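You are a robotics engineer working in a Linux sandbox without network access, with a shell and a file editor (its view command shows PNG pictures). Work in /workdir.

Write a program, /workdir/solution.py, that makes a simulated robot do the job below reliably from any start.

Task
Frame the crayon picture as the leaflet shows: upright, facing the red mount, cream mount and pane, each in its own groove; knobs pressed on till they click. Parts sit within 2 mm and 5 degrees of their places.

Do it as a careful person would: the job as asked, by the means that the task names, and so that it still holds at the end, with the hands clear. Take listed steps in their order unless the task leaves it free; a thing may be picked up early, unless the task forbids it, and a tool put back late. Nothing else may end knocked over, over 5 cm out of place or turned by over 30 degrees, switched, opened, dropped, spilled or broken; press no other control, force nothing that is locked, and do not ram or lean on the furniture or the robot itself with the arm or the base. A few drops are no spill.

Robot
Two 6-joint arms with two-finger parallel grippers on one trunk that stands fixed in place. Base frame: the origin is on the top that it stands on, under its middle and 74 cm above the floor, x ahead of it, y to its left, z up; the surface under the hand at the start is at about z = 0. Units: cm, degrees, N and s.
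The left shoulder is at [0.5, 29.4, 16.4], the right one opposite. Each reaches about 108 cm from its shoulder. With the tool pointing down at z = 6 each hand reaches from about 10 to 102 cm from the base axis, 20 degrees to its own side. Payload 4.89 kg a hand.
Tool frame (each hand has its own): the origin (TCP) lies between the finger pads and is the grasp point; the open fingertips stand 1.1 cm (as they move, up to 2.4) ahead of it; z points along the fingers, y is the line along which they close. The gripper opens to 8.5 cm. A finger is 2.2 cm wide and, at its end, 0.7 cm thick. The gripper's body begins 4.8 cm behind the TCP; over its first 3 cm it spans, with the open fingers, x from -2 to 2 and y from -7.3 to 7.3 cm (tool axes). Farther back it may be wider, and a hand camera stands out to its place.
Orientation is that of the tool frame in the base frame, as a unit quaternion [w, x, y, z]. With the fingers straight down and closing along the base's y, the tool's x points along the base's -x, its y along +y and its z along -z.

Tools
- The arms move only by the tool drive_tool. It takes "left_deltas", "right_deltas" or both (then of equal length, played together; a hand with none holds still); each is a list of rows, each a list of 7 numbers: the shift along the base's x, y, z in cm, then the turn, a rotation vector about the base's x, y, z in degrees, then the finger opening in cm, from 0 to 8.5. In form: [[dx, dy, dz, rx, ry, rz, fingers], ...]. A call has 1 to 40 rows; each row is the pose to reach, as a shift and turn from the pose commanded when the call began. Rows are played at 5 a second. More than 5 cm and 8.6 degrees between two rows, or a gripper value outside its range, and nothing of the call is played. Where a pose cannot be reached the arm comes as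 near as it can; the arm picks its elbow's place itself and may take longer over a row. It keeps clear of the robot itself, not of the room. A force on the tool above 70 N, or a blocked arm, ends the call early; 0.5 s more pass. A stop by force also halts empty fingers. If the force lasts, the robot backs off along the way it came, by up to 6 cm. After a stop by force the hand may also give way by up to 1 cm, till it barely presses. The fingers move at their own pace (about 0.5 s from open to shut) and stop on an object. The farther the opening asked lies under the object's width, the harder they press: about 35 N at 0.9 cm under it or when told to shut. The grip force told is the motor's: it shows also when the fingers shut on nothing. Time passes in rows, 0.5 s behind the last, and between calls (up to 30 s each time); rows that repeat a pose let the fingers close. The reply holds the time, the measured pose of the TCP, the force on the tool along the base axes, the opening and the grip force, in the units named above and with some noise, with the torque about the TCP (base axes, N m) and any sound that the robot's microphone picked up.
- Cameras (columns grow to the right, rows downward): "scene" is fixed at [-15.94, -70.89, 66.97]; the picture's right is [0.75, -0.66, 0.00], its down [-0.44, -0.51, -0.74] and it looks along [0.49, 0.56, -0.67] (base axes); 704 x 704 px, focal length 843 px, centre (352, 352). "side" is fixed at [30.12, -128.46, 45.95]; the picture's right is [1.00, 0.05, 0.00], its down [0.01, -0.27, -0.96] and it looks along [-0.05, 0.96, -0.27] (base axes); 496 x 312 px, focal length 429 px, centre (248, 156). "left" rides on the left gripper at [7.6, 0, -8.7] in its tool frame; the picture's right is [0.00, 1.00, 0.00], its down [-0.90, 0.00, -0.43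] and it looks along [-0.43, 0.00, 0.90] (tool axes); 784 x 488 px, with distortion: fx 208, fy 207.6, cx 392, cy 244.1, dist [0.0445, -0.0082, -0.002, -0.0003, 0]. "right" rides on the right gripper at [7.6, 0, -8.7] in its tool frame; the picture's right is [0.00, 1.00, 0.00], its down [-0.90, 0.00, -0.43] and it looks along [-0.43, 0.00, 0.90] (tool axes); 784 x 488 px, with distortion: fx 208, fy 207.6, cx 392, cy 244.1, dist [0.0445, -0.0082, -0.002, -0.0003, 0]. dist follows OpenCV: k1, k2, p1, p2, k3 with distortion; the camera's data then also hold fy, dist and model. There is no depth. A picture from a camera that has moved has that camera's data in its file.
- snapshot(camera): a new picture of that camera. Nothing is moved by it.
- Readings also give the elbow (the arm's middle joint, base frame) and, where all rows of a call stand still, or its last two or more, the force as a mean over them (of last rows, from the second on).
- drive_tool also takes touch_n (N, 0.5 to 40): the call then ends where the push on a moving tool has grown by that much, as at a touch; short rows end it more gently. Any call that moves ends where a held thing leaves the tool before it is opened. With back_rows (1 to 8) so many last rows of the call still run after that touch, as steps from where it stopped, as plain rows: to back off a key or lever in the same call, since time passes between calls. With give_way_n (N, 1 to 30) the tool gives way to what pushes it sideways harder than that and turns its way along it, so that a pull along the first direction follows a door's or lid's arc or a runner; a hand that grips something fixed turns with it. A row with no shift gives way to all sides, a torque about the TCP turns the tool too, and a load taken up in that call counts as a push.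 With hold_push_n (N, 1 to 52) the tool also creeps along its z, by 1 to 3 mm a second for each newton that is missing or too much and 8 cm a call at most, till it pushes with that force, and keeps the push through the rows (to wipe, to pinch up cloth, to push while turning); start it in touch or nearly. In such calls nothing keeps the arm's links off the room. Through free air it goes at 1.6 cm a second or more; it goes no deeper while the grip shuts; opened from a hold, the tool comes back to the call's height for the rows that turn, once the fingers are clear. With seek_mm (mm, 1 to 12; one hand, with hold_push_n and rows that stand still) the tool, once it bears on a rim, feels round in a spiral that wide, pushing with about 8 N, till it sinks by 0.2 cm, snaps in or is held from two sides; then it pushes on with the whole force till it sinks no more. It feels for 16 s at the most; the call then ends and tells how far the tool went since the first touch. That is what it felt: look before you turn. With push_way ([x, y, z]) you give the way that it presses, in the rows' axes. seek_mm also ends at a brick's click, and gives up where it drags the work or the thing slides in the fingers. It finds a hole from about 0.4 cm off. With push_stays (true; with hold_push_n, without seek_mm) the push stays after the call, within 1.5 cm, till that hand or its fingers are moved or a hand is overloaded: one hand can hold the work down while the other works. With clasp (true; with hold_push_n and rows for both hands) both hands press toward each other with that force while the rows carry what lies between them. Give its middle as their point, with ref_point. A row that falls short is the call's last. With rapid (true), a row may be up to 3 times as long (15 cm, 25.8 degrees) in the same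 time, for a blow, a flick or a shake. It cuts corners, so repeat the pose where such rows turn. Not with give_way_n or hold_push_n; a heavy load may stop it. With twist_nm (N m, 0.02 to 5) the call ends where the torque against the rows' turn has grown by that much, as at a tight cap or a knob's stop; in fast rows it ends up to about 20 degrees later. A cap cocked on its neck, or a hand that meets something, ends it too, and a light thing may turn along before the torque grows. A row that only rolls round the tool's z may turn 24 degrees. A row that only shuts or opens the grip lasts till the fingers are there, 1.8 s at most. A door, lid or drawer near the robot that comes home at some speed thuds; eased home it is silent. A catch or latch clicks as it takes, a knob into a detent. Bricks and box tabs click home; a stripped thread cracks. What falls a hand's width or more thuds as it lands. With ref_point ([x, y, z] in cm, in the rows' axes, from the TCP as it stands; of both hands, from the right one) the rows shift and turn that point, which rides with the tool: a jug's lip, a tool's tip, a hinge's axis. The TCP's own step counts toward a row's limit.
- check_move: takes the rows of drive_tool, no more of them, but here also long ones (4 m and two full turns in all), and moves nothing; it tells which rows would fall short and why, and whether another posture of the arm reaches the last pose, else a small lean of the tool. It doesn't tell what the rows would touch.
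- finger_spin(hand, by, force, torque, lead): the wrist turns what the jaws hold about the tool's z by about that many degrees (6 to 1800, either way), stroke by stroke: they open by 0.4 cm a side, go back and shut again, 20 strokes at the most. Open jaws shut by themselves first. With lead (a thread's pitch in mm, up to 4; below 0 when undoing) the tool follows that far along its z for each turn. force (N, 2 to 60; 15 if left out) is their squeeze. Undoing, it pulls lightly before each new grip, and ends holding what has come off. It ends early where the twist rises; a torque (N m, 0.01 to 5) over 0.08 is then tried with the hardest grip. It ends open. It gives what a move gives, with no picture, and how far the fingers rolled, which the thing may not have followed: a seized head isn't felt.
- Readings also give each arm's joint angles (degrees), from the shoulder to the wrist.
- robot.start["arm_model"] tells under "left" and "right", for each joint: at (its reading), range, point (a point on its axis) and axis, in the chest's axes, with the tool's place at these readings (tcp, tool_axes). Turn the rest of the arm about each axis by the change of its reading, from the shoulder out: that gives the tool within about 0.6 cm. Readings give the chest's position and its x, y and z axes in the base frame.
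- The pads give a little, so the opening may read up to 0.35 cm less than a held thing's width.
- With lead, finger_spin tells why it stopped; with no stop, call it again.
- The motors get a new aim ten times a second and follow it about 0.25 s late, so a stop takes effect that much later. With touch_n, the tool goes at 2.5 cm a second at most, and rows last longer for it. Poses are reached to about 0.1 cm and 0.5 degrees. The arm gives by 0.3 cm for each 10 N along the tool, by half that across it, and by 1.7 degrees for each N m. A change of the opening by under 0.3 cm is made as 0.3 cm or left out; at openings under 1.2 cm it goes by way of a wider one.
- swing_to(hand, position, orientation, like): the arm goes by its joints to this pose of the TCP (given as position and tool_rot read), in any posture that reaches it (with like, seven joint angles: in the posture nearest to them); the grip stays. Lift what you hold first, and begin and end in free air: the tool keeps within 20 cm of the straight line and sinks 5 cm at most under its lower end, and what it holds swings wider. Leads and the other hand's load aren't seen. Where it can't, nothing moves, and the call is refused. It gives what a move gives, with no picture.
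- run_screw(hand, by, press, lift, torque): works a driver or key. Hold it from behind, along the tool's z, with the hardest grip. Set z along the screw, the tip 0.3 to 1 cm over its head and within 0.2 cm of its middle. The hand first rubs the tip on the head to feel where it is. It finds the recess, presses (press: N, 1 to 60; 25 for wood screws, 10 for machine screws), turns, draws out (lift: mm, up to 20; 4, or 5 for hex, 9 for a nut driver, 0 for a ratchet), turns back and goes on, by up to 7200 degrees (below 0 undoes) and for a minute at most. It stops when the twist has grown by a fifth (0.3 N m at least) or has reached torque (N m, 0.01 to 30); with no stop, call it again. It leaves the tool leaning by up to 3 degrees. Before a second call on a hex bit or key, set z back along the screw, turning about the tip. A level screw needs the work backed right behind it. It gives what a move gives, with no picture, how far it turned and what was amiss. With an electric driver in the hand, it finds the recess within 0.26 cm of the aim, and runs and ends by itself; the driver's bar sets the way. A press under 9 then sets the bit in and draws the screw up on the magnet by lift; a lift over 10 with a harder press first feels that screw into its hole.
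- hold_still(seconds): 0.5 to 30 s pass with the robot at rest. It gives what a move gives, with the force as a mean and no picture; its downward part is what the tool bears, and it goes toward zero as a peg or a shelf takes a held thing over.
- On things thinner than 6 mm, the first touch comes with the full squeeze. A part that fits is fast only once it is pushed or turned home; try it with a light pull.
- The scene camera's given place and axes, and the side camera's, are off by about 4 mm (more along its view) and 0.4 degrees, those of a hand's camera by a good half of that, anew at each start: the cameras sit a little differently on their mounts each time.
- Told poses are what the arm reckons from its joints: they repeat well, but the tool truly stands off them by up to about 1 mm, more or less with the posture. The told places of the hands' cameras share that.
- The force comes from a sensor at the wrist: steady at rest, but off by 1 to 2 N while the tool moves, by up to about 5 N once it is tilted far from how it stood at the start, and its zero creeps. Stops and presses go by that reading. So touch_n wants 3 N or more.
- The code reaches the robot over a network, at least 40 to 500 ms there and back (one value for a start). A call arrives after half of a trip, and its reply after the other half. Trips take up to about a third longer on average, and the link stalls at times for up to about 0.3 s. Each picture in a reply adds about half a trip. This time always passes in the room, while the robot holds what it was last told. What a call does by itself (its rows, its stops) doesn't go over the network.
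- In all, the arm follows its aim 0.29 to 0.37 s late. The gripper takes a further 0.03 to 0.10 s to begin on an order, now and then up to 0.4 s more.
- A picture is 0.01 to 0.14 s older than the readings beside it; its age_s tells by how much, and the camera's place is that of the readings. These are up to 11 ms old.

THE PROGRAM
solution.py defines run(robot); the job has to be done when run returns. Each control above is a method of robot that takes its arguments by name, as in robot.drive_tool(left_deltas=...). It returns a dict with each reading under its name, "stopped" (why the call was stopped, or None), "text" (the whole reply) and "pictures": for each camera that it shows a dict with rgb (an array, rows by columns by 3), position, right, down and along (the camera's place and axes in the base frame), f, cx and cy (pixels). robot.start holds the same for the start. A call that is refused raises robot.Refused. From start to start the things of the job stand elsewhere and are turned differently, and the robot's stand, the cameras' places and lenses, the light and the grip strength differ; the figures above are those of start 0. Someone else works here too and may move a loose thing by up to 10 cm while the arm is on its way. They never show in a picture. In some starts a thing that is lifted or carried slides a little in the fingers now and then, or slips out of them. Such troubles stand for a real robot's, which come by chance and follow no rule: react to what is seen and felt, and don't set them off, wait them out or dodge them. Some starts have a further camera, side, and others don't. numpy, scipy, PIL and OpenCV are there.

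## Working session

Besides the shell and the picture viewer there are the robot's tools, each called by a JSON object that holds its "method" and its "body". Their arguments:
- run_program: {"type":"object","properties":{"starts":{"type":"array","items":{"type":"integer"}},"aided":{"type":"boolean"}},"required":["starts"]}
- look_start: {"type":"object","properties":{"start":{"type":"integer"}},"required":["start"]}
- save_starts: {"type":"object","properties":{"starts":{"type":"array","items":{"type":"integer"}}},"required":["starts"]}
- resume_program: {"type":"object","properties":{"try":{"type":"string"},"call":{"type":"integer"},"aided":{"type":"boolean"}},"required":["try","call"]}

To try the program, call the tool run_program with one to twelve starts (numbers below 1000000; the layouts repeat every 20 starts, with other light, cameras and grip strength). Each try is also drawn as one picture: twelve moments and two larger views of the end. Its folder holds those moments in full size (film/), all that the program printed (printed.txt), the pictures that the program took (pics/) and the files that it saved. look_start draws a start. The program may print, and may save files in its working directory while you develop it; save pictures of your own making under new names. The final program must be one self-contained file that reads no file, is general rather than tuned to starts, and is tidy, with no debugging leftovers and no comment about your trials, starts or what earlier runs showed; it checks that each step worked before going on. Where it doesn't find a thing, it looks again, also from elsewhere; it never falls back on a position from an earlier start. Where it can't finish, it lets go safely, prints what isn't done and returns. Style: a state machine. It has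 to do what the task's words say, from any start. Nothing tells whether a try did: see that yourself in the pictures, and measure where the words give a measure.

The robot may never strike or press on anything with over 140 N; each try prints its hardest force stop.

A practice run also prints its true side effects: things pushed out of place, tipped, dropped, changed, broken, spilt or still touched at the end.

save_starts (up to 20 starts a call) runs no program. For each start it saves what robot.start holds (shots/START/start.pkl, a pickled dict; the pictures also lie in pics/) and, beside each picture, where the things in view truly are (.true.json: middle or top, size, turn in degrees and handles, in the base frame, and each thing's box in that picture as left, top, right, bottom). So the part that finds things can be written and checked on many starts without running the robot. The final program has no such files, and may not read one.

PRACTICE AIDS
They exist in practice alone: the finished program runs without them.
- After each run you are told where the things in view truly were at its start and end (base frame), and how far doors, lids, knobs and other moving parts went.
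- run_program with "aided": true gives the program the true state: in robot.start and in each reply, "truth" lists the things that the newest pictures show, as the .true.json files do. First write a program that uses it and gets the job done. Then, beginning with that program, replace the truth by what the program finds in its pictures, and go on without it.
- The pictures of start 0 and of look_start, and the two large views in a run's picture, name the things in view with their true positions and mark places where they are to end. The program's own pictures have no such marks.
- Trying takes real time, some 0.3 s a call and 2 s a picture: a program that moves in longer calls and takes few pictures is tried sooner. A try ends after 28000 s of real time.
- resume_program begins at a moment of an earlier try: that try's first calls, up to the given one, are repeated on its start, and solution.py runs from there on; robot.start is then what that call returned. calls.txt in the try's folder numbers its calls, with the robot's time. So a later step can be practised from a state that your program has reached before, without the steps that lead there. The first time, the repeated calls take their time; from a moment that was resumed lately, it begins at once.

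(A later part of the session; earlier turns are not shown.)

View /workdir/tmp/a.png

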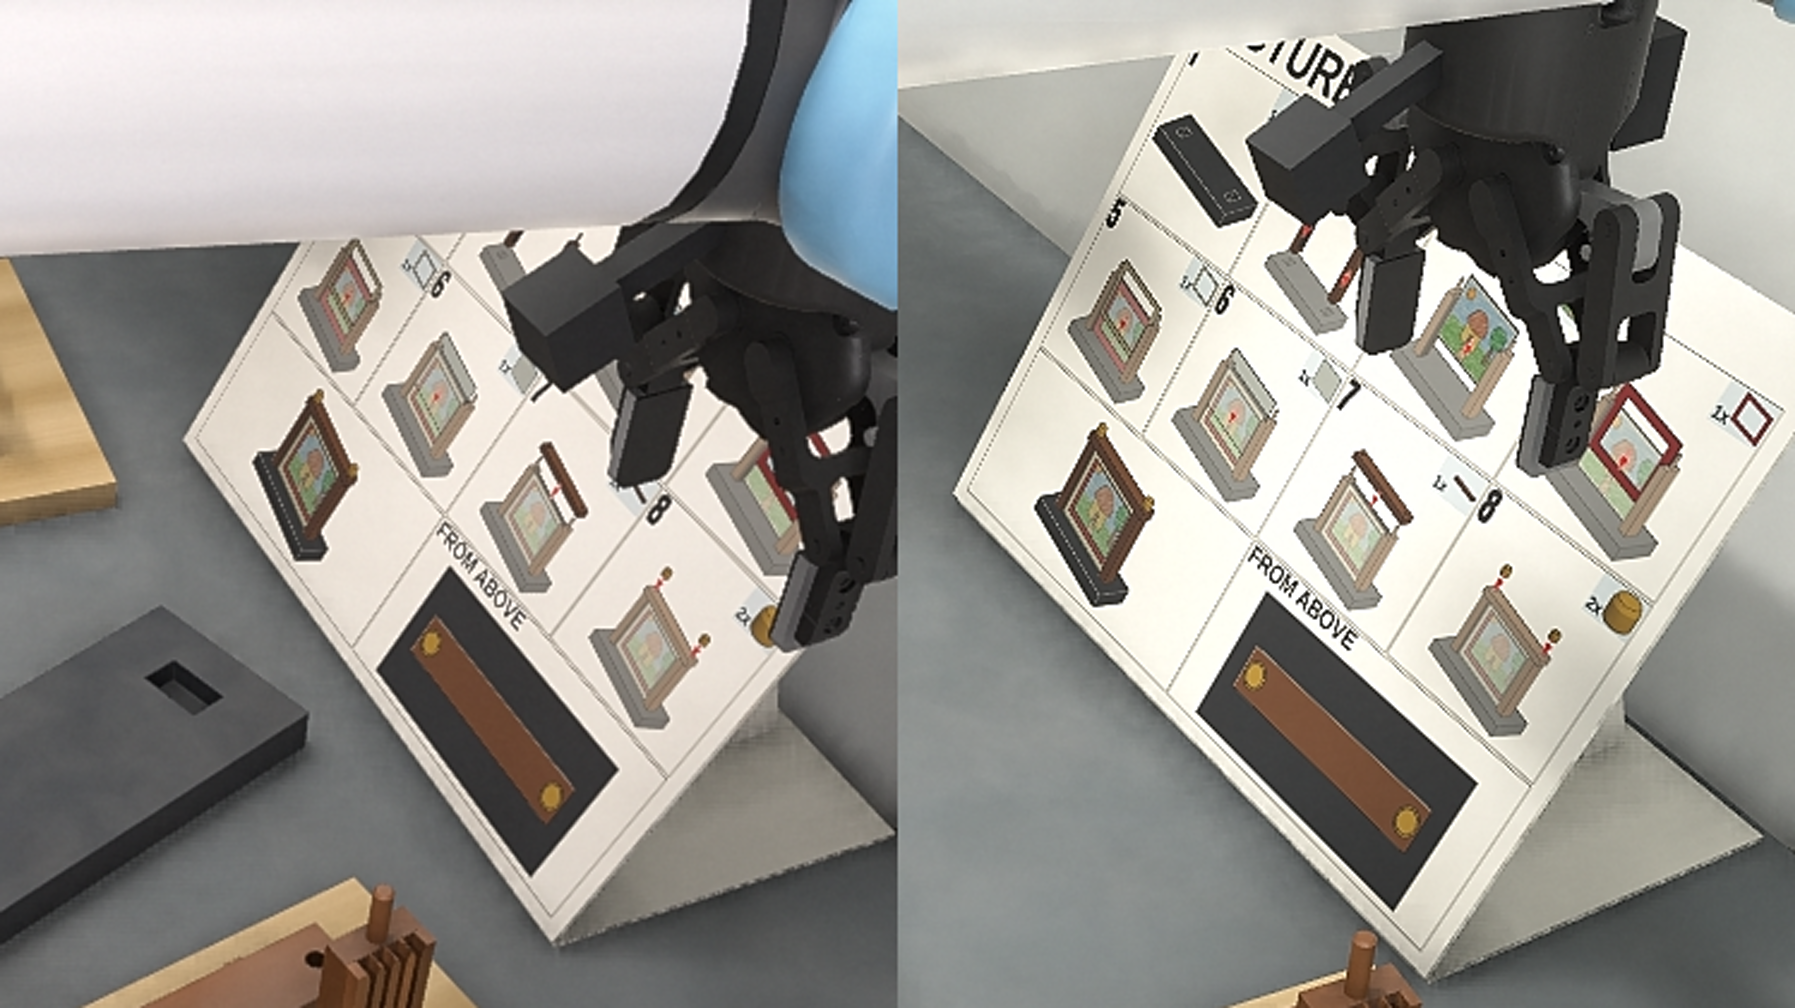

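{"method": "run_program", "body": {"starts": [0], "aided": true}}

```text
start 0: the program ran to its end; ended at 40 s after 39 calls; force stops 0; side effects: none; picture: runs/002_start0/film.png
truly, at the start (base frame, cm): slate frame foot middle [29.9, -5.3, 1.3], turned -180.0 degrees; grooved frame post middle [35.1, -35.0, 8.8], turned -84.0 degrees; grooved frame post middle [35.9, -42.5, 8.8], turned -84.0 degrees; frame top rail middle [28.3, -28.7, 3.3], turned 6.0 degrees; mounted crayon picture middle [23.2, 19.8, 6.7], turned -98.0 degrees; red window mount middle [35.6, 18.1, 6.6], turned -98.0 degrees; cream window mount middle [17.1, 20.6, 6.6], turned -98.0 degrees; acrylic pane middle [29.4, 19.0, 6.6], turned -98.0 degrees; brass frame knob middle [23.1, -36.3, 2.7], turned -84.0 degrees; brass frame knob middle [23.9, -43.8, 2.7], turned -84.0 degrees; picture frame leaflet middle [57.1, -6.3, 13.3], turned -89.0 degrees; frame parts board middle [29.2, -36.7, 1.6], turned -84.0 degrees; sheet board middle [27.3, 19.2, 0.9], turned -98.0 degrees
truly, at the end (base frame, cm): slate frame foot middle [29.9, -5.3, 1.3], turned -180.0 degrees; grooved frame post middle [35.1, -35.0, 8.8], turned -84.0 degrees; grooved frame post middle [35.9, -42.5, 8.8], turned -84.0 degrees; frame top rail middle [28.3, -28.7, 3.3], turned 6.0 degrees; mounted crayon picture middle [23.2, 19.8, 6.7], turned -98.0 degrees; red window mount middle [35.6, 18.1, 6.6], turned -98.0 degrees; cream window mount middle [17.1, 20.6, 6.6], turned -98.0 degrees; acrylic pane middle [29.4, 19.0, 6.6], turned -98.0 degrees; brass frame knob middle [23.1, -36.3, 2.7], turned -84.0 degrees; brass frame knob middle [23.9, -43.8, 2.7], turned -84.0 degrees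; sheet board middle [27.3, 19.2, 0.9], turned -98.0 degrees; frame parts board middle [29.2, -36.7, 1.6], turned -84.0 degrees
ped', 'text', 'taken', 'truth', 'pictures'])
left [40, 0, 32] None [39.97, -0.03, 32.03] [0.002, -0.001, 1.0, 0.0] [36.7, 4.3, 0.0, 89.4, 93.8, 90.1, 36.8] []
left [45, -5, 28] None [45.0, -4.97, 28.05] [0.174, -0.001, 0.985, 0.001] [43.0, 9.5, 0.0, 95.5, 119.8, 103.6, 41.3] []
left [47, 4, 27] None [47.02, 3.99, 27.02] [0.174, 0.0, 0.985, -0.001] [33.8, 1.9, 0.0, 106.0, 124.9, 100.9, 32.1] []
left [47, -15, 27] None [47.01, -15.03, 27.04] [0.174, -0.001, 0.985, 0.002] [48.5, 22.7, 0.0, 79.4, 115.6, 105.1, 46.8] []
left [45, -15, 17] None [45.04, -15.0, 17.03] [0.175, -0.001, 0.984, 0.0] [49.8, 25.7, 0.0, 90.4, 129.5, 105.3, 48.0] []
left [45, 3, 17] None [44.99, 2.96, 17.0] [0.175, -0.001, 0.984, -0.002] [36.1, 7.4, 0.0, 116.2, 140.2, 101.6, 34.4] []
left [30, -5, 20] None [29.97, -4.99, 19.98] [0.001, -0.001, 1.0, 0.0] [48.3, 6.2, 0.0, 105.5, 111.8, 90.1, 48.4] []
left [30, -5, 10] None [30.03, -5.03, 10.07] [0.0, -0.001, 1.0, 0.0] [48.2, 13.2, 0.0, 113.7, 126.9, 90.0, 48.3] []
left [40, -5, 6] None [40.04, -5.03, 6.03] [-0.001, -0.001, 1.0, 0.0] [40.7, 22.9, 0.0, 107.3, 130.1, 89.9, 40.8] []
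left [30, -5, 25] None [29.99, -4.99, 24.98] [0.001, -0.001, 1.0, -0.001] [48.3, 4.0, 0.0, 100.2, 104.4, 90.0, 48.3] []
left [26, 19, 25] None [25.98, 18.95, 24.99] [0.0, -0.001, 1.0, -0.003] [22.8, -30.7, 0.0, 126.2, 95.7, 89.8, 22.9] []
left [29, 19, 17] None [28.96, 18.94, 17.02] [-0.002, 0.068, 0.998, -0.002] [20.6, -23.4, 0.0, 134.6, 111.0, 89.8, 12.8] []
left [29, 35, 30] None [29.03, 34.93, 30.0] [0.001, 0.068, 0.998, -0.003] [-17.1, -42.5, 0.0, 123.0, 80.5, 89.7, -24.9] []
right [30, -37, 24] None [29.96, -37.03, 24.02] [0.001, -0.051, 0.999, 0.0] [-21.5, -42.6, 0.0, 131.8, 89.3, 90.0, -27.4] []
right [35.1, -35, 21] None [35.08, -34.99, 20.99] [-0.001, -0.051, 0.999, -0.001] [-12.9, -30.6, 0.0, 132.1, 101.5, 90.2, -18.8] []
right [39, -35, 21] None [38.99, -35.04, 21.05] [0.0, -0.051, 0.999, -0.001] [-11.4, -23.4, 0.0, 128.5, 105.0, 90.1, -17.2] []
right [35.1, -35, 22] None [35.05, -35.03, 21.94] [-0.002, 0.742, -0.67, 0.001] [-13.3, -31.2, 0.0, 131.0, 99.9, 89.9, -109.1] []
right [23.1, -36.3, 22] None [23.12, -36.29, 22.03] [-0.001, 0.742, -0.67, 0.001] [-29.8, -59.0, 0.0, 137.3, 78.5, 89.9, -125.6] []
right [23.1, -36.3, 7] None [23.06, -36.29, 21.69] [0.0, 0.742, -0.67, -0.001] [-29.7, -59.0, 0.0, 137.8, 78.7, 90.0, -125.5] []
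right [23.1, -36.3, 25] None [23.04, -36.31, 39.63] [0.0, 0.742, -0.67, 0.0] [-29.8, -48.9, 0.0, 109.1, 60.2, 90.0, -125.6] []
```

```bash
cd /workdir && ls runs/002_start0 runs/002_start0/pics && head -c 2500 runs/002_start0/printed.txt; cat runs/002_start0/calls.txt | tail -12
```

```text
runs/002_start0:
calls.txt
film
film.png
pics
printed.txt
solution.py

runs/002_start0/pics:
000_left.json
000_left.png
000_right.json
000_right.png
000_scene.json
000_scene.png
000_side.json
000_side.png
002_right.json
002_right.png
005_left.json
005_left.png
008_left.json
008_left.png
010_left.json
010_left.png
013_left.json
013_left.png
015_left.json
015_left.png
017_left.json
017_left.png
020_left.json
020_left.png
022_left.json
022_left.png
026_left.json
026_left.png
028_left.json
028_left.png
032_right.json
032_right.png
034_right.json
034_right.png
036_right.json
036_right.png
039_right.json
039_right.png
041_right.json
041_right.png
043_right.json
043_right.png
046_scene.json
046_scene.png
right [33, -33, 36] None [33.02, -33.01, 35.97] [0.002, -0.001, 1.0, -0.001] [-9.6, -33.2, 0.0, 111.2, 78.2, 90.1, -9.7] []
time_s: 1.3
left_position: [55.8, 5.69, 32.48]
left_tool_rot: [0.0, -0.001, 1.0, 0.0]
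left_ft_force: [-0.2, -0.2, -0.1]
left_wrist_torque: [0.02, -0.03, -0.01]
left_grip_width: 8.51
left_grasp_force: 0.0
left_joint angles: [23.5, 15.0, 0.0, 76.2, 91.2, 90.0, 23.6]
left_elbow: [15.8, 37.0, 57.5]
right_position: [33.02, -33.01, 35.97]
right_tool_rot: [0.002, -0.001, 1.0, -0.001]
right_ft_force: [0.0, 0.3, 0.0]
right_wrist_torque: [-0.04, -0.01, -0.01]
right_grip_width: 8.51
right_grasp_force: 0.0
right_joint angles: [-9.6, -33.2, 0.0, 111.2, 78.2, 90.1, -9.7]
right_elbow: [-16.81, -37.41, 52.01]
right joints allow a turn about the tool's z of: [180.0, -160.0]
chest position: [0.01, 0.0, 16.41]
chest axes: [[1.0, 0.0, 0.0], [0.0, 1.0, 0.0], [0.0, 0.0, 1.0]]
taken
dict_keys(['stopped', 'text', 'taken', 'truth', 'pictures'])
left [40, 0, 32] None [39.97, -0.03, 32.03] [0.002, -0.001, 1.0, 0.0] [36.7, 4.3, 0.0, 89.4, 93.8, 90.1, 36.8] []
left [45, -5, 28] None [45.0, -4.97, 28.05] [0.174, -0.001, 0.985, 0.001] [43.0, 9.5, 0.0, 95.5, 119.8, 103.6, 41.3] []
left [47, 4, 27] None [47.02, 3.99, 27.02] [0.174, 0.0, 0.985, -0.001] [33.8, 1.9, 0.0, 106.0, 124.9, 100.9, 32.1] []
left [47, -15, 27] None [47.01, -15.03, 27.04] [0.174, -0.001, 0.985, 0.002] [48.5, 22.7, 0.0, 79.4, 115.6, 105.1, 46.8] []
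left [45, -15, 17] None [45.04, -15.0, 17.03] [0.175, -0.001, 0.984, 0.0] [49.8, 25.7, 0.0, 90.4, 129.5, 105.3, 48.0] []
left [45, 3, 17] None [44.99, 2.96, 17.0] [0.175, -0.001, 0.984, -0.002] [36.1, 7.4, 0.0, 116.2, 140.2, 101.6, 34.4] []
left [30, -5, 20] None [29.97, -4.99, 19.98] [0.001, -0.001, 1.0, 0.0] [48.3, 6.2, 0.0, 105.5, 111.8, 90.1, 48.4] []
left [30, -5, 10] None [30.03, -5.03, 10.07] [0.0, -0.001, 1.0, 0.0] [48.2, 13.2, 0.0, 113.7, 126.9, 90.0, 48.3] []
left [40, -5, 6] None [40.04, -5.03, 6.03] [-0.001, -0.001, 1.0, 0.0] [40.7, 22.9, 0.0, 107.3, 130.1, 89.9, 40.8] []
left [30, -5, 25] None [29.99, -4.99, 24.98] [0.001, -0.001, 1.0, -0.001] [48.3, 4.0, 0.0, 100.2, 104.4, 90.0, 48.3] []
left [26, 19, 25] None [25.98, 18.95, 24.99] [0.0, -0.001, 1.0, -0.003] [22.8, -30.7, 0.0, 126.2, 95.7, 89.8, 22.9] []
left [29, 19, 17] None [28.96, 18.94, 17.02] [-0.002, 0.068, 0.998, -0.002] [20.6, -23.4, 0.0, 134.6, 111.0, 89.8, 12.8] []
left [29, 35, 30] None [29.03, 34.93, 30.0] [0.001, 0.068, 0.998, -0.003] [-17.1, -42.5, 0.0, 123.0, 80.5, 89.7, -28 29.9 s drive_tool
29 30.1 s snapshot
30 31.3 s drive_tool
31 31.4 s snapshot
32 34.8 s drive_tool
33 34.9 s snapshot
34 36.7 s drive_tool
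35 36.8 s snapshot
36 38.0 s drive_tool
37 38.1 s snapshot
38 40.1 s drive_tool
39 40.2 s snapshot
```

```bash
cd /workdir && cat > mont.py <<'EOF'
import cv2,numpy as np,sys
# usage: mont.py out cols scale [crop x0,y0,x1,y1 or -] files...
out,cols,sc,crop=sys.argv[1],int(sys.argv[2]),float(sys.argv[3]),sys.argv[4]
ims=[]
for f in sys.argv[5:]:
    rot=f.endswith(':r'); f=f[:-2] if rot else f
    im=cv2.imread(f)
    if crop!='-':
        x0,y0,x1,y1=map(int,crop.split(',')); im=im[y0:y1,x0:x1]
    if rot: im=im[::-1,::-1]
    im=cv2.resize(im,None,fx=sc,fy=sc,interpolation=cv2.INTER_CUBIC if sc>1 else cv2.INTER_AREA)
    cv2.putText(im,f.split('/')[-1][:-4],(4,14),0,0.45,(0,255,255),1)
    ims.append(im)
H=max(i.shape[0] for i in ims);W=max(i.shape[1] for i in ims)
ims=[cv2.copyMakeBorder(i,0,H-i.shape[0],0,W-i.shape[1],0) for i in ims]
while len(ims)%cols: ims.append(np.zeros_like(ims[0]))
cv2.imwrite(out,np.vstack([np.hstack(ims[r:r+cols]) for r in range(0,len(ims),cols)]))
EOF
P=runs/002_start0/pics; python3 mont.py tmp/a.png 2 1.6 150,0,650,340 $P/008_left.png:r $P/010_left.png:r $P/015_left.png:r $P/013_left.png:r
python3 mont.py tmp/b.png 2 1.0 - $P/017_left.png $P/020_left.png $P/022_left.png $P/026_left.png $P/028_left.png $P/032_right.png
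python3 mont.py tmp/c.png 2 2.2 220,60,580,340 $P/034_right.png $P/036_right.png $P/039_right.png $P/041_right.png
```

```text
(no output)
```

View /workdir/tmp/a.png

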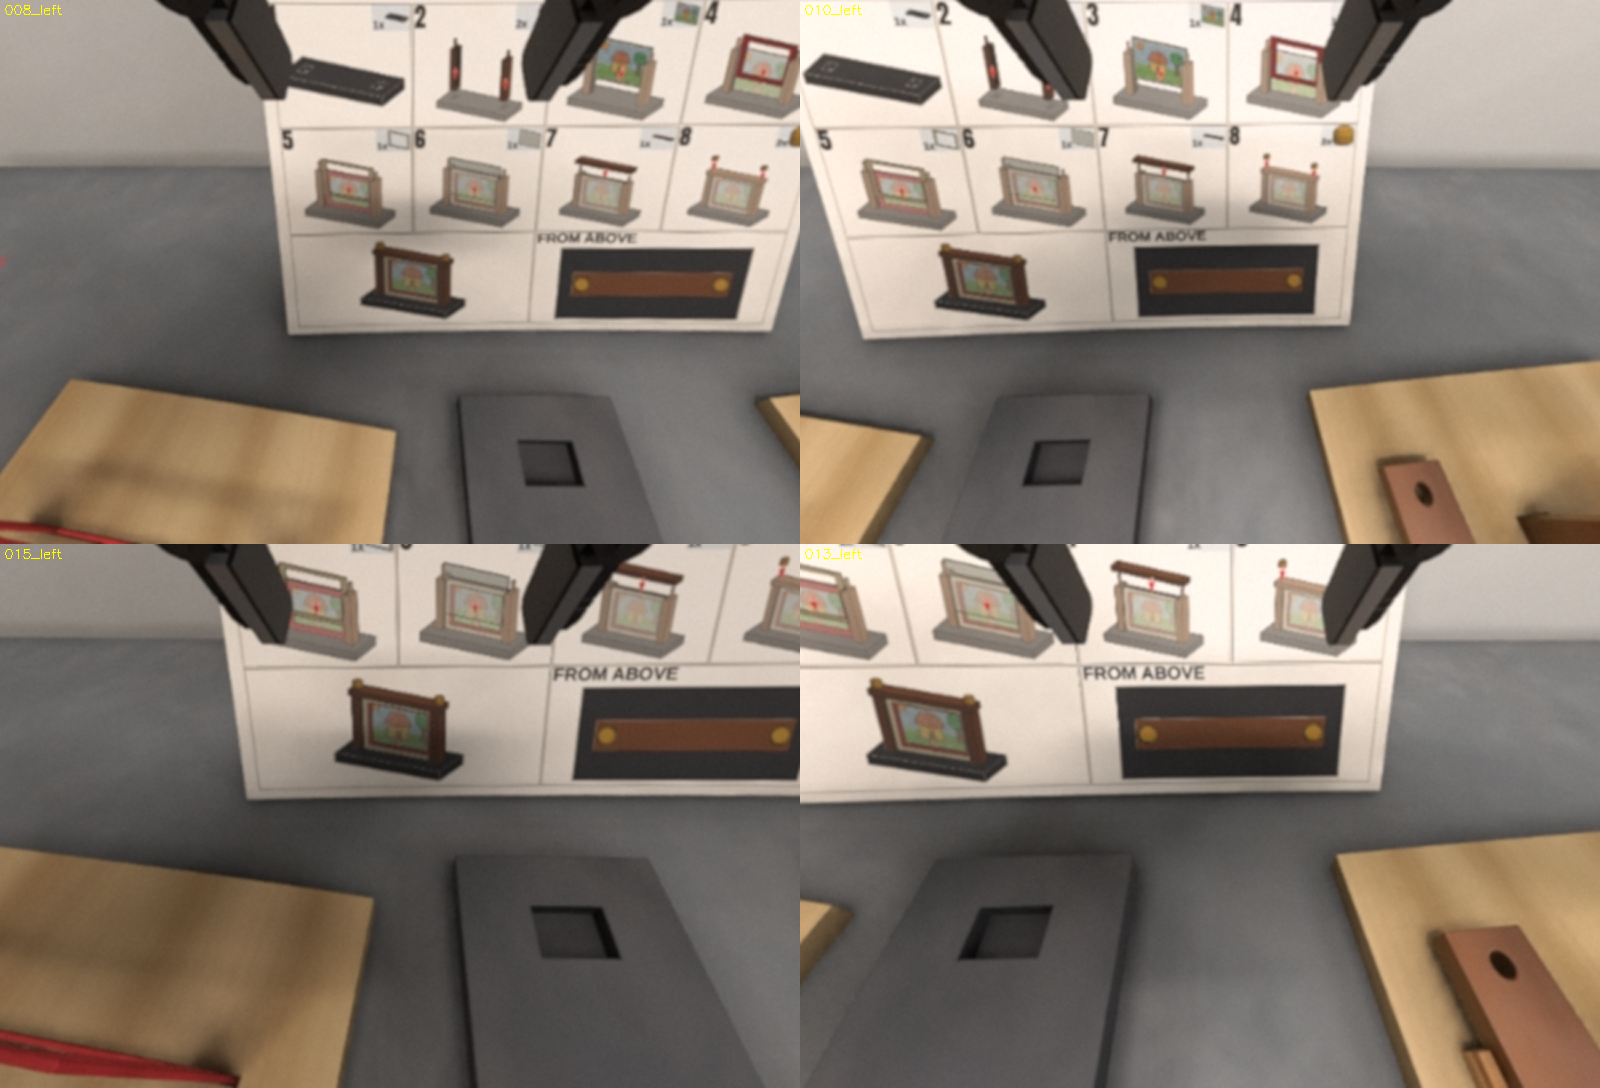

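View /workdir/tmp/b.png

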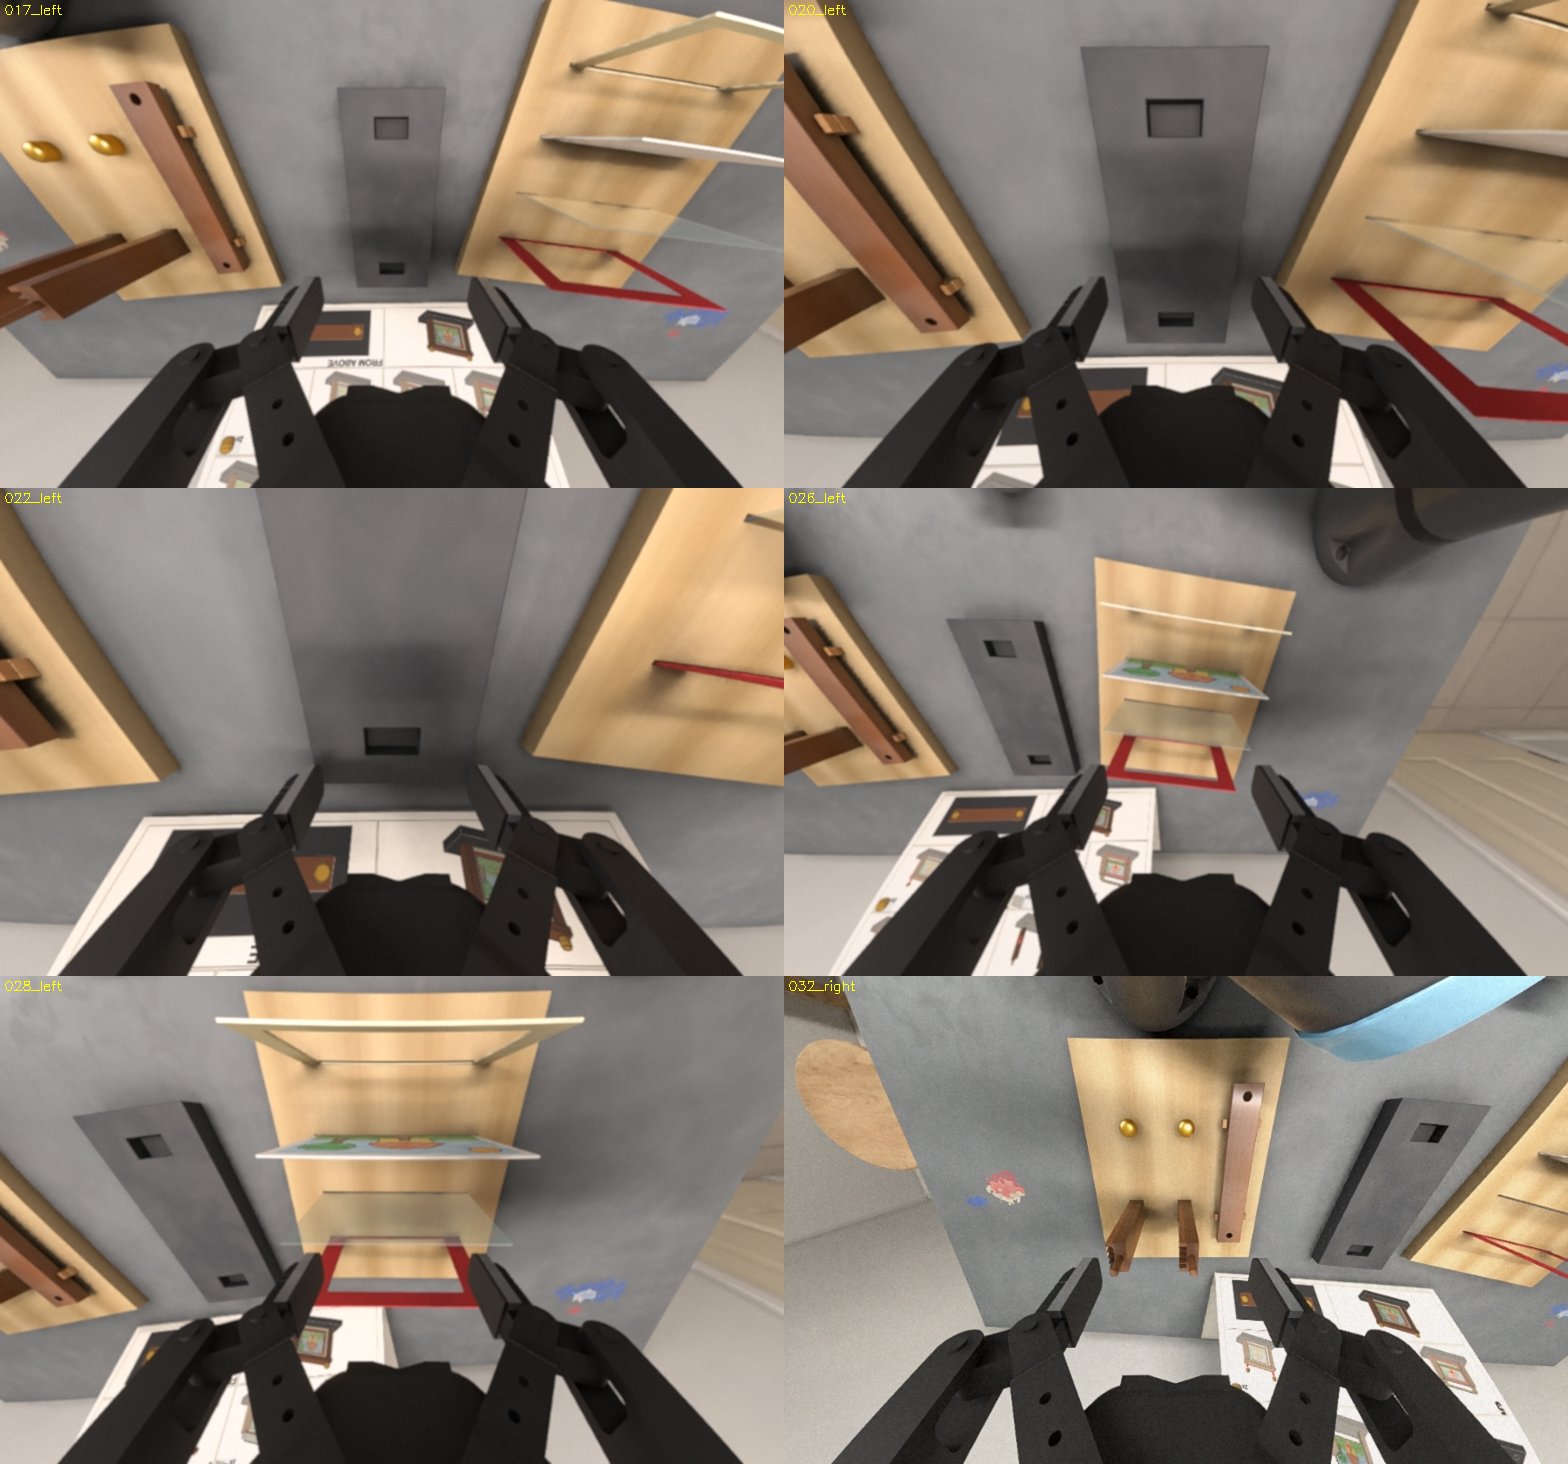

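View /workdir/tmp/c.png

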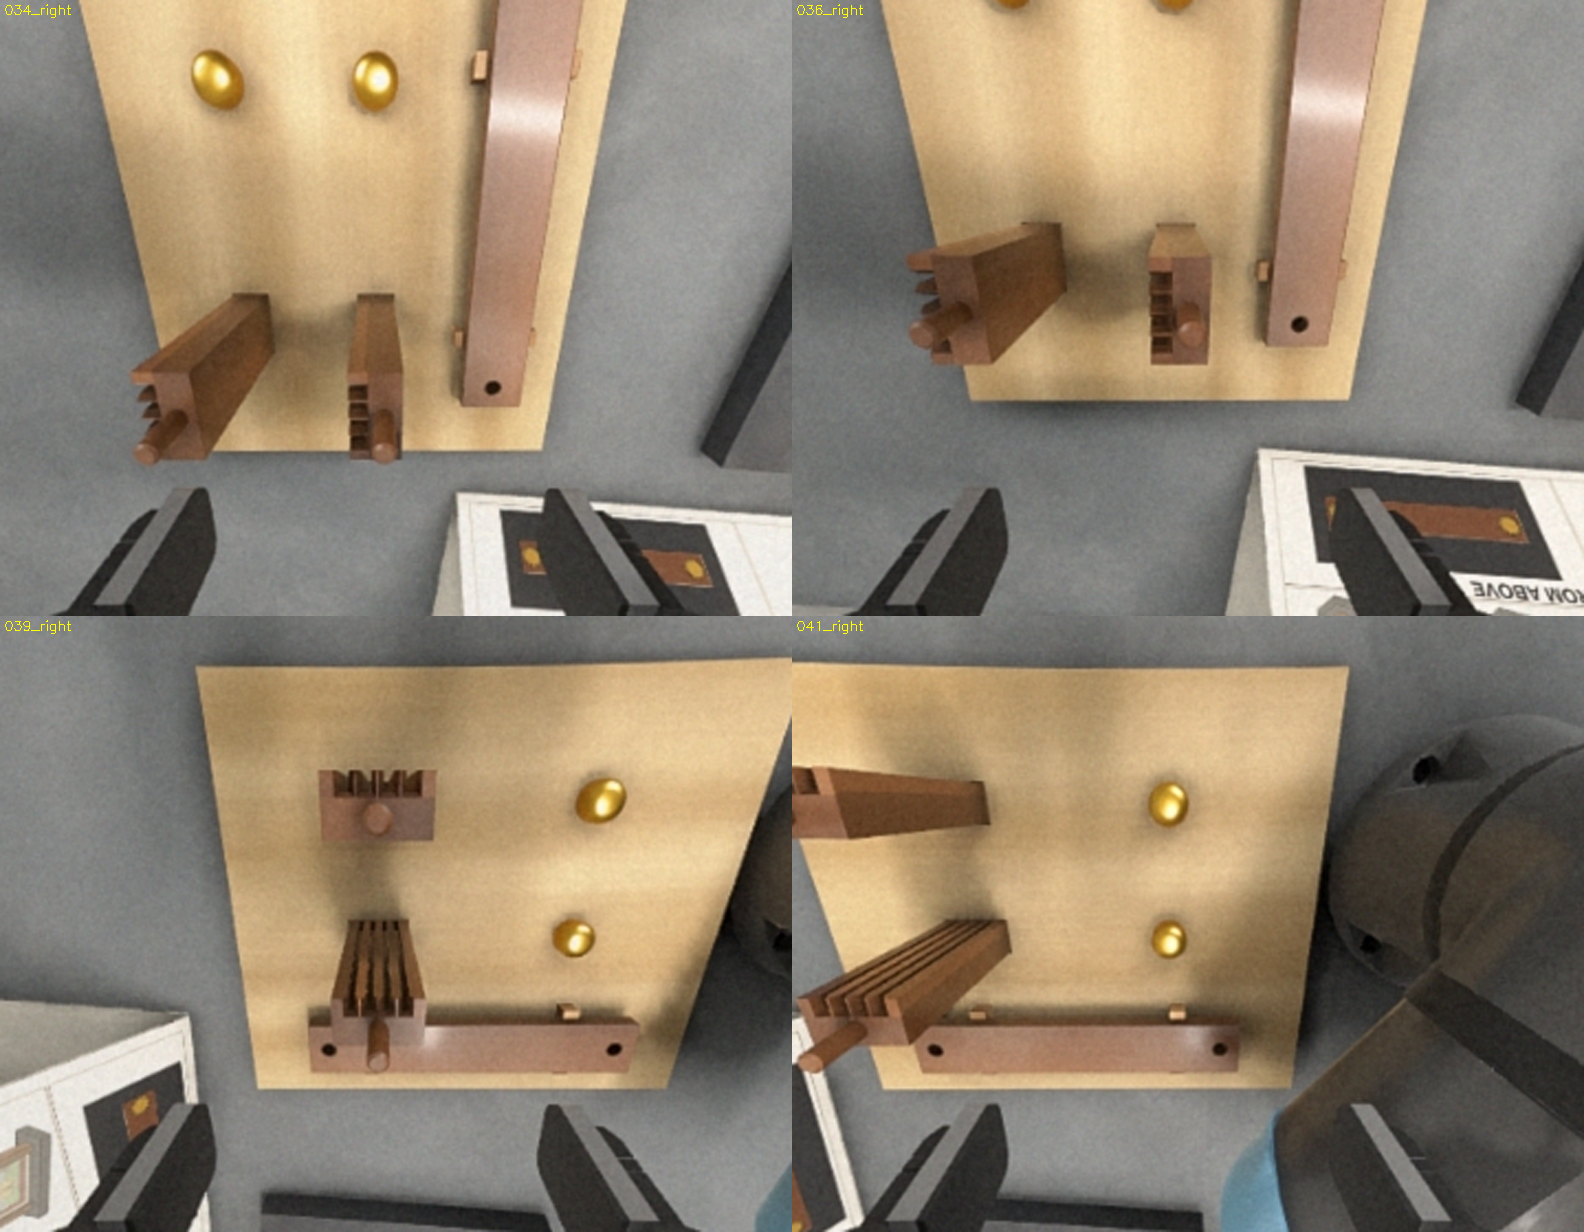

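```bash
cd /workdir && python3 -c "
import pickle,numpy as np,cv2
from scipy.spatial.transform import Rotation as R
np.set_printoptions(precision=3,suppress=True,linewidth=200)
ims=[]
for i in range(20):
    s=pickle.load(open(f'shots/{i}/start.pkl','rb'))
    row=[]
    for h in ('left','right'):
        q=s[h+'_tool_rot'];Rt=R.from_quat([q[1],q[2],q[3],q[0]]).as_matrix()
        c=s['pictures'][h]
        row+=[Rt.T@(c['position']-s[h+'_position']),Rt.T@c['along'],c['f'],c['cx'],c['cy'],c['dist'][0]]
        ims.append(c['rgb'][255:325,285:500,::-1])
    if i<8:print(i,*row)
cv2.imwrite('tmp/a.png',cv2.resize(np.vstack([np.hstack(ims[r*4:r*4+4]) for r in range(6)]),None,fx=1.8,fy=1.8))
"

```

```text
0 [ 7.48  0.03 -8.72] [-0.431 -0.001  0.902] 208.0 392.0 244.1 0.0445 [ 7.533 -0.052 -8.775] [-0.431 -0.001  0.903] 208.0 392.0 244.1 0.0445
1 [ 7.46  0.02 -8.73] [-0.431  0.     0.902] 208.0 392.0 244.1 0.0445 [ 7.55 -0.1  -8.77] [-0.431 -0.     0.902] 208.0 392.0 244.1 0.0445
2 [ 7.673 -0.03  -8.705] [-0.43   0.     0.903] 208.0 392.0 244.1 0.0445 [ 7.562  0.07  -8.785] [-0.429  0.     0.903] 208.0 392.0 244.1 0.0445
3 [ 7.54  -0.103 -8.72 ] [-0.431 -0.001  0.902] 208.0 392.0 244.1 0.0445 [ 7.658 -0.02  -8.755] [-0.432 -0.001  0.902] 208.0 392.0 244.1 0.0445
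4 [ 7.662  0.081 -8.715] [-0.43  -0.     0.903] 208.0 392.0 244.1 0.0445 [ 7.515  0.04  -8.8  ] [-0.43  -0.001  0.903] 208.0 392.0 244.1 0.0445
5 [ 7.5   0.01 -8.71] [-0.431 -0.001  0.902] 208.0 392.0 244.1 0.0445 [ 7.55  -0.043 -8.74 ] [-0.431 -0.002  0.902] 208.0 392.0 244.1 0.0445
6 [ 7.61  0.11 -8.73] [-0.43   0.     0.903] 208.0 392.0 244.1 0.0445 [ 7.447  0.072 -8.745] [-0.431 -0.001  0.902] 208.0 392.0 244.1 0.0445
7 [ 7.63  -0.078 -8.72 ] [-0.431 -0.     0.902] 208.0 392.0 244.1 0.0445 [ 7.63  0.05 -8.76] [-0.43  -0.     0.903] 208.0 392.0 244.1 0.0445
```

View /workdir/tmp/a.png

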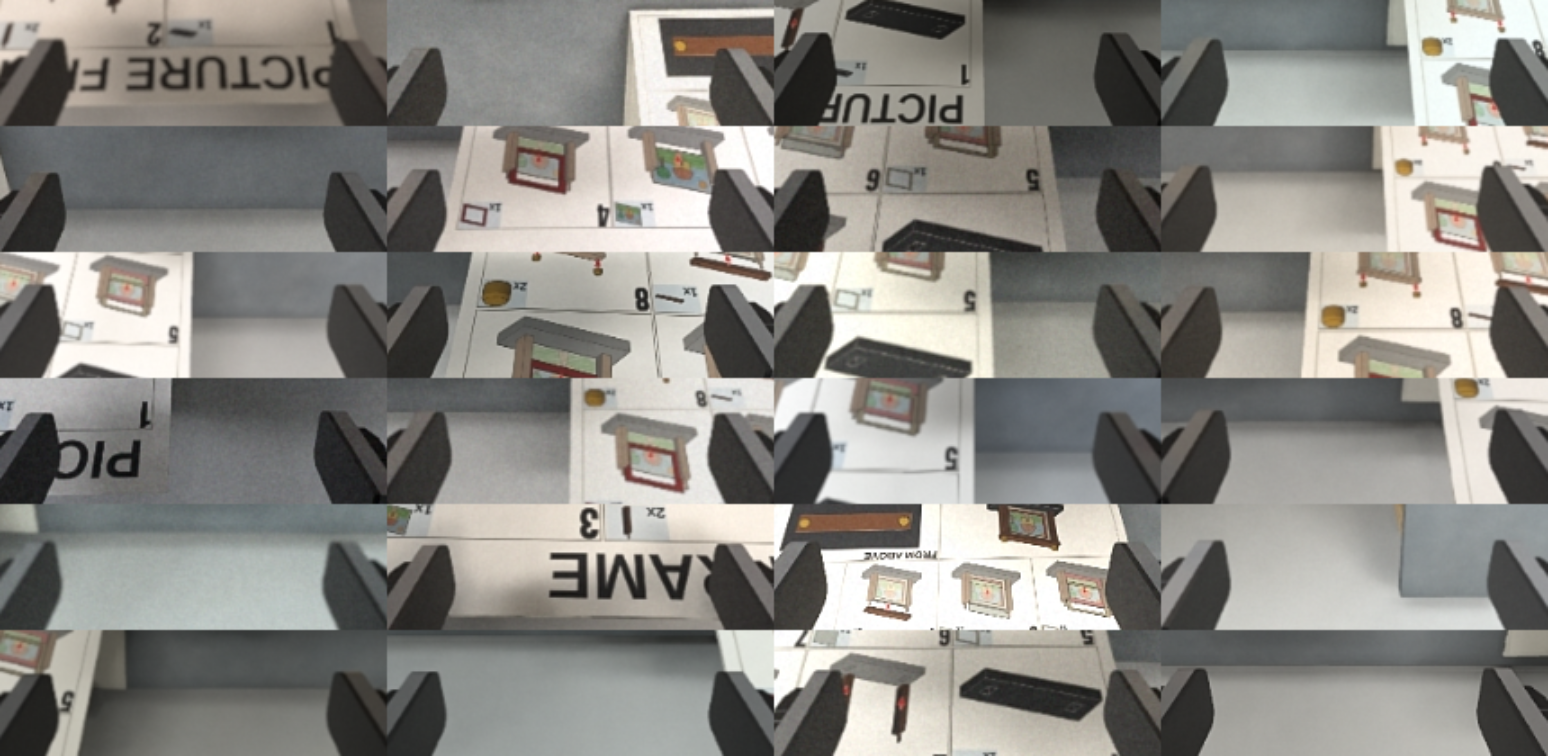

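```bash
cd /workdir && cat > solution.py <<'EOF'
import numpy as np, cv2, pickle, time
from scipy.spatial.transform import Rotation as R
np.set_printoptions(precision=3,suppress=True,linewidth=200)
def quat2R(q): return R.from_quat([q[1],q[2],q[3],q[0]])
def tool(yaw, pitch=0, roll=0):
    return R.from_euler('z',yaw,degrees=True)*R.from_euler('y',pitch,degrees=True)*R.from_euler('x',roll,degrees=True)*R.from_quat([0,1,0,0])
LOG=[]
class A:
    def __init__(s, robot):
        s.r=robot; s.last=robot.start
        s.p={h:np.array(robot.start[h+'_position'],float) for h in('left','right')}
        s.R={h:quat2R(robot.start[h+'_tool_rot']) for h in('left','right')}
    def move(s,h,p,Rt,g=8.5,**kw):
        d=np.array(p,float)-s.p[h]; rv=(Rt*s.R[h].inv()).as_rotvec(degrees=True)
        n=int(max(1,np.ceil(np.linalg.norm(d)/4),np.ceil(np.linalg.norm(rv)/8)))
        rows=[list(d*(i+1)/n)+list(rv*(i+1)/n)+[g] for i in range(n)]
        out=s.r.drive_tool(**{h+'_deltas':rows+rows[-1:]},**kw)
        s.p[h]=np.array(p,float); s.R[h]=Rt; s.last=out
        if np.linalg.norm(np.array(out[h+'_position'])-p)>0.4:
            print('SHORT',h,p,out[h+'_position'],out['text'][:300])
            s.p[h]=np.array(out[h+'_position'],float); s.R[h]=quat2R(out[h+'_tool_rot'])
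        return out
    def shot(s,h):
        o=s.r.snapshot(camera=h); c=o['pictures'][h]
        Rt=quat2R(s.last[h+'_tool_rot']).as_matrix()
        print(len(LOG),h,s.last[h+'_position'],'cmd err',np.array(s.last[h+'_position'])-s.p[h],(quat2R(s.last[h+'_tool_rot'])*s.R[h].inv()).as_rotvec(degrees=True),'mount',Rt.T@(c['position']-s.last[h+'_position']),Rt.T@c['along'],Rt.T@c['right'])
        LOG.append(dict(h=h,cam=c,p=s.last[h+'_position'],q=s.last[h+'_tool_rot'],g=s.last[h+'_grip_width'],truth=o.get('truth')))
        pickle.dump(LOG,open('log.pkl','wb'))
    def check(s,h,p,Rt):
        d=np.array(p,float)-s.p[h]; rv=(Rt*s.R[h].inv()).as_rotvec(degrees=True)
        t=time.time()
        o=s.r.check_move(**{h+'_deltas':[list(d)+list(rv)+[8.5]]})
        print('check',h,p,{k:v for k,v in o.items() if k not in('truth',)},time.time()-t)
    def camat(s,h,c,Rt,g=8.5):
        s.move(h,np.array(c)-Rt.apply([7.6,0,-8.7]),Rt,g); s.shot(h)

def run(robot):
    a=A(robot)
    print(robot.start['truth'][:1] if isinstance(robot.start['truth'],list) else robot.start['truth'])
    a.move('left',[40,35,32],tool(0))
    h='right'
    a.move(h,[35,-35,30],tool(0))
    a.check(h,[23.1,-36.3,4],tool(0)); a.check(h,[23.1,-36.3,4],tool(96)); a.check(h,[23.1,-36.3,4],tool(0,30));a.check(h,[30,-36.3,4],tool(0))
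    # post close-ups
    a.camat(h,[35.9,-42.5,30],tool(96))
    a.camat(h,[35.9,-43,22],tool(186-6,0),8.5) if False else None
    a.camat(h,[36.0,-43.5,28],tool(96))
    a.move(h,[36,-43,32],tool(6))
    a.camat(h,[35.95,-43.0,21],tool(6))
    a.camat(h,[34,-43.2,21],tool(6))
    a.move(h,[42,-43,32],tool(6))
    a.move(h,[36.7,-50,32],tool(96,-40))
    a.camat(h,[36.9,-52.5,20],tool(96,-50))
    a.move(h,[36.7,-50,32],tool(96,-40))
    a.move(h,[36.7,-40,32],tool(0))
    a.move(h,[36.7,-5,32],tool(0))
    for c,t in [([27,-5.3,22],tool(0)),([30,-5.3,22],tool(90)),([30,-5.3,22],tool(-60)),([30,-5.3,22],tool(0,20)),([30,-3,22],tool(0,0,15)),([36,-5.3,14],tool(0)),([38.6,-5.3,14],tool(0)),([38.6,-5.3,14],tool(90)),([21,-5.3,14],tool(0))]:
        a.camat(h,c,t)
    for g in (6,4,3.6,2,1,0):
        a.move(h,a.p[h]+[0,0,1],a.R[h],g); a.move(h,a.p[h],a.R[h],g); a.shot(h); print(a.last[h+'_grip_width'],a.last[h+'_grasp_force'])
    a.move(h,[36.7,-5,32],tool(0))
    robot.snapshot(camera='scene')
EOF
```

```text
(no output)
```

{"method": "run_program", "body": {"starts": [20], "aided": true}}

```text
start 20: the program ran to its end; ended at 77 s after 60 calls; force stops 0; side effects: none; picture: runs/003_start20/film.png
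truly, at the start (base frame, cm): slate frame foot middle [29.9, -5.3, 1.3], turned -180.0 degrees; grooved frame post middle [35.1, -35.0, 8.8], turned -84.0 degrees; grooved frame post middle [35.9, -42.5, 8.8], turned -84.0 degrees; frame top rail middle [28.3, -28.7, 3.3], turned 6.0 degrees; mounted crayon picture middle [23.2, 19.8, 6.7], turned -98.0 degrees; red window mount middle [35.6, 18.1, 6.6], turned -98.0 degrees; cream window mount middle [17.1, 20.6, 6.6], turned -98.0 degrees; acrylic pane middle [29.4, 19.0, 6.6], turned -98.0 degrees; brass frame knob middle [23.1, -36.3, 2.7], turned -84.0 degrees; brass frame knob middle [23.9, -43.8, 2.7], turned -84.0 degrees; picture frame leaflet middle [57.1, -6.3, 13.3], turned -89.0 degrees; sheet board middle [27.3, 19.2, 0.9], turned -98.0 degrees
truly, at the end (base frame, cm): slate frame foot middle [29.9, -5.3, 1.3], turned -180.0 degrees; grooved frame post middle [35.1, -35.0, 8.8], turned -84.0 degrees; grooved frame post middle [35.9, -42.5, 8.8], turned -84.0 degrees; frame top rail middle [28.3, -28.7, 3.3], turned 6.0 degrees; mounted crayon picture middle [23.2, 19.8, 6.7], turned -98.0 degrees; red window mount middle [35.6, 18.1, 6.6], turned -98.0 degrees; cream window mount middle [17.1, 20.6, 6.6], turned -98.0 degrees; acrylic pane middle [29.4, 19.0, 6.6], turned -98.0 degrees; brass frame knob middle [23.1, -36.3, 2.7], turned -84.0 degrees; brass frame knob middle [23.9, -43.8, 2.7], turned -84.0 degrees; picture frame leaflet middle [57.1, -6.3, 13.3], turned -89.0 degrees; sheet board middle [27.3, 19.2, 0.9], turned -98.0 degrees; frame parts board middle [29.2, -36.7, 1.6], turned -84.0 degrees
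[-0.033  0.063 -0.04 ] [ 0.187  0.061 -0.162] mount [ 7.497  0.093 -8.762] [-0.43   0.001  0.903] [ 0.002  1.    -0.   ]
5 right [34.6, -5.28, 13.31] cmd err [0.   0.02 0.01] [ 0.115  0.115 -0.115] mount [ 7.647 -0.008 -8.745] [-0.431 -0.001  0.902] [0.    1.    0.002]
6 right [29.94, 2.25, 13.27] cmd err [-0.06 -0.05 -0.03] [-0.081  0.081 -0.162] mount [ 7.593  0.061 -8.779] [-0.43   0.     0.903] [0.001 1.    0.   ]
7 right [33.75, -11.91, 13.28] cmd err [-0.05  -0.028 -0.02 ] [-0.141  0.214 -0.101] mount [ 7.599 -0.098 -8.762] [-0.432  0.001  0.902] [ 0.001  1.    -0.   ]
8 right [34.11, -5.25, 11.26] cmd err [-0.056  0.05   0.035] [-0.093  0.036  0.133] mount [ 7.666 -0.028 -8.732] [-0.431 -0.002  0.903] [-0.002  1.     0.001]
9 right [37.52, -0.77, 13.64] cmd err [-0.08  -0.022  0.044] [-0.182  0.084  0.242] mount [ 7.642  0.024 -8.764] [-0.431 -0.002  0.903] [-0.001  1.     0.002]
10 right [43.59, -5.32, 5.34] cmd err [-0.01 -0.02  0.04] [0.    0.229 0.   ] mount [ 7.665  0.04  -8.719] [-0.431 -0.002  0.902] [-0.001  1.     0.002]
11 right [46.2, -5.35, 5.28] cmd err [ 0.   -0.05 -0.02] [ 0.     0.344 -0.115] mount [ 7.683  0.015 -8.774] [-0.433 -0.001  0.901] [0.001 1.    0.002]
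12 right [38.55, 2.34, 5.24] cmd err [-0.05  0.04 -0.06] [ 0.081  0.081 -0.081] mount [ 7.608  0.072 -8.781] [-0.429 -0.001  0.903] [-0.002  1.     0.   ]
13 right [28.58, -5.26, 5.29] cmd err [-0.02  0.04 -0.01] [ 0.    -0.344 -0.115] mount [ 7.627  0.005 -8.786] [-0.43  -0.001  0.903] [0.001 1.    0.001]
14 right [28.58, -5.26, 6.26] cmd err [-0.02  0.04 -0.04] [ 0.    -0.344  0.   ] mount [ 7.667  0.01  -8.796] [-0.43  -0.002  0.903] [-0.001  1.     0.002]
6.0 0.1
15 right [28.56, -5.27, 7.32] cmd err [-0.04  0.03  0.02] [ 0.    -0.344  0.   ] mount [ 7.657  0.01  -8.776] [-0.43  -0.002  0.903] [-0.001  1.     0.002]
4.0 0.1
16 right [28.56, -5.29, 8.27] cmd err [-0.04  0.01 -0.03] [ 0.    -0.344  0.   ] mount [ 7.637  0.    -8.806] [-0.43  -0.002  0.903] [-0.001  1.     0.002]
3.6 0.1
17 right [28.52, -5.29, 9.29] cmd err [-0.08  0.01 -0.01] [ 0.    -0.344  0.   ] mount [ 7.627 -0.01  -8.776] [-0.43  -0.002  0.903] [-0.001  1.     0.002]
2.04 0.1
18 right [28.52, -5.3, 10.29] cmd err [-0.08  0.   -0.01] [ 0.    -0.344  0.   ] mount [ 7.647 -0.01  -8.786] [-0.43  -0.002  0.903] [-0.001  1.     0.001]
1.03 0.1
19 right [28.52, -5.3, 11.27] cmd err [-0.08  0.   -0.03] [ 0.    -0.344  0.   ] mount [ 7.667 -0.03  -8.786] [-0.43  -0.002  0.903] [-0.001  1.     0.002]
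0.0 19.5
```

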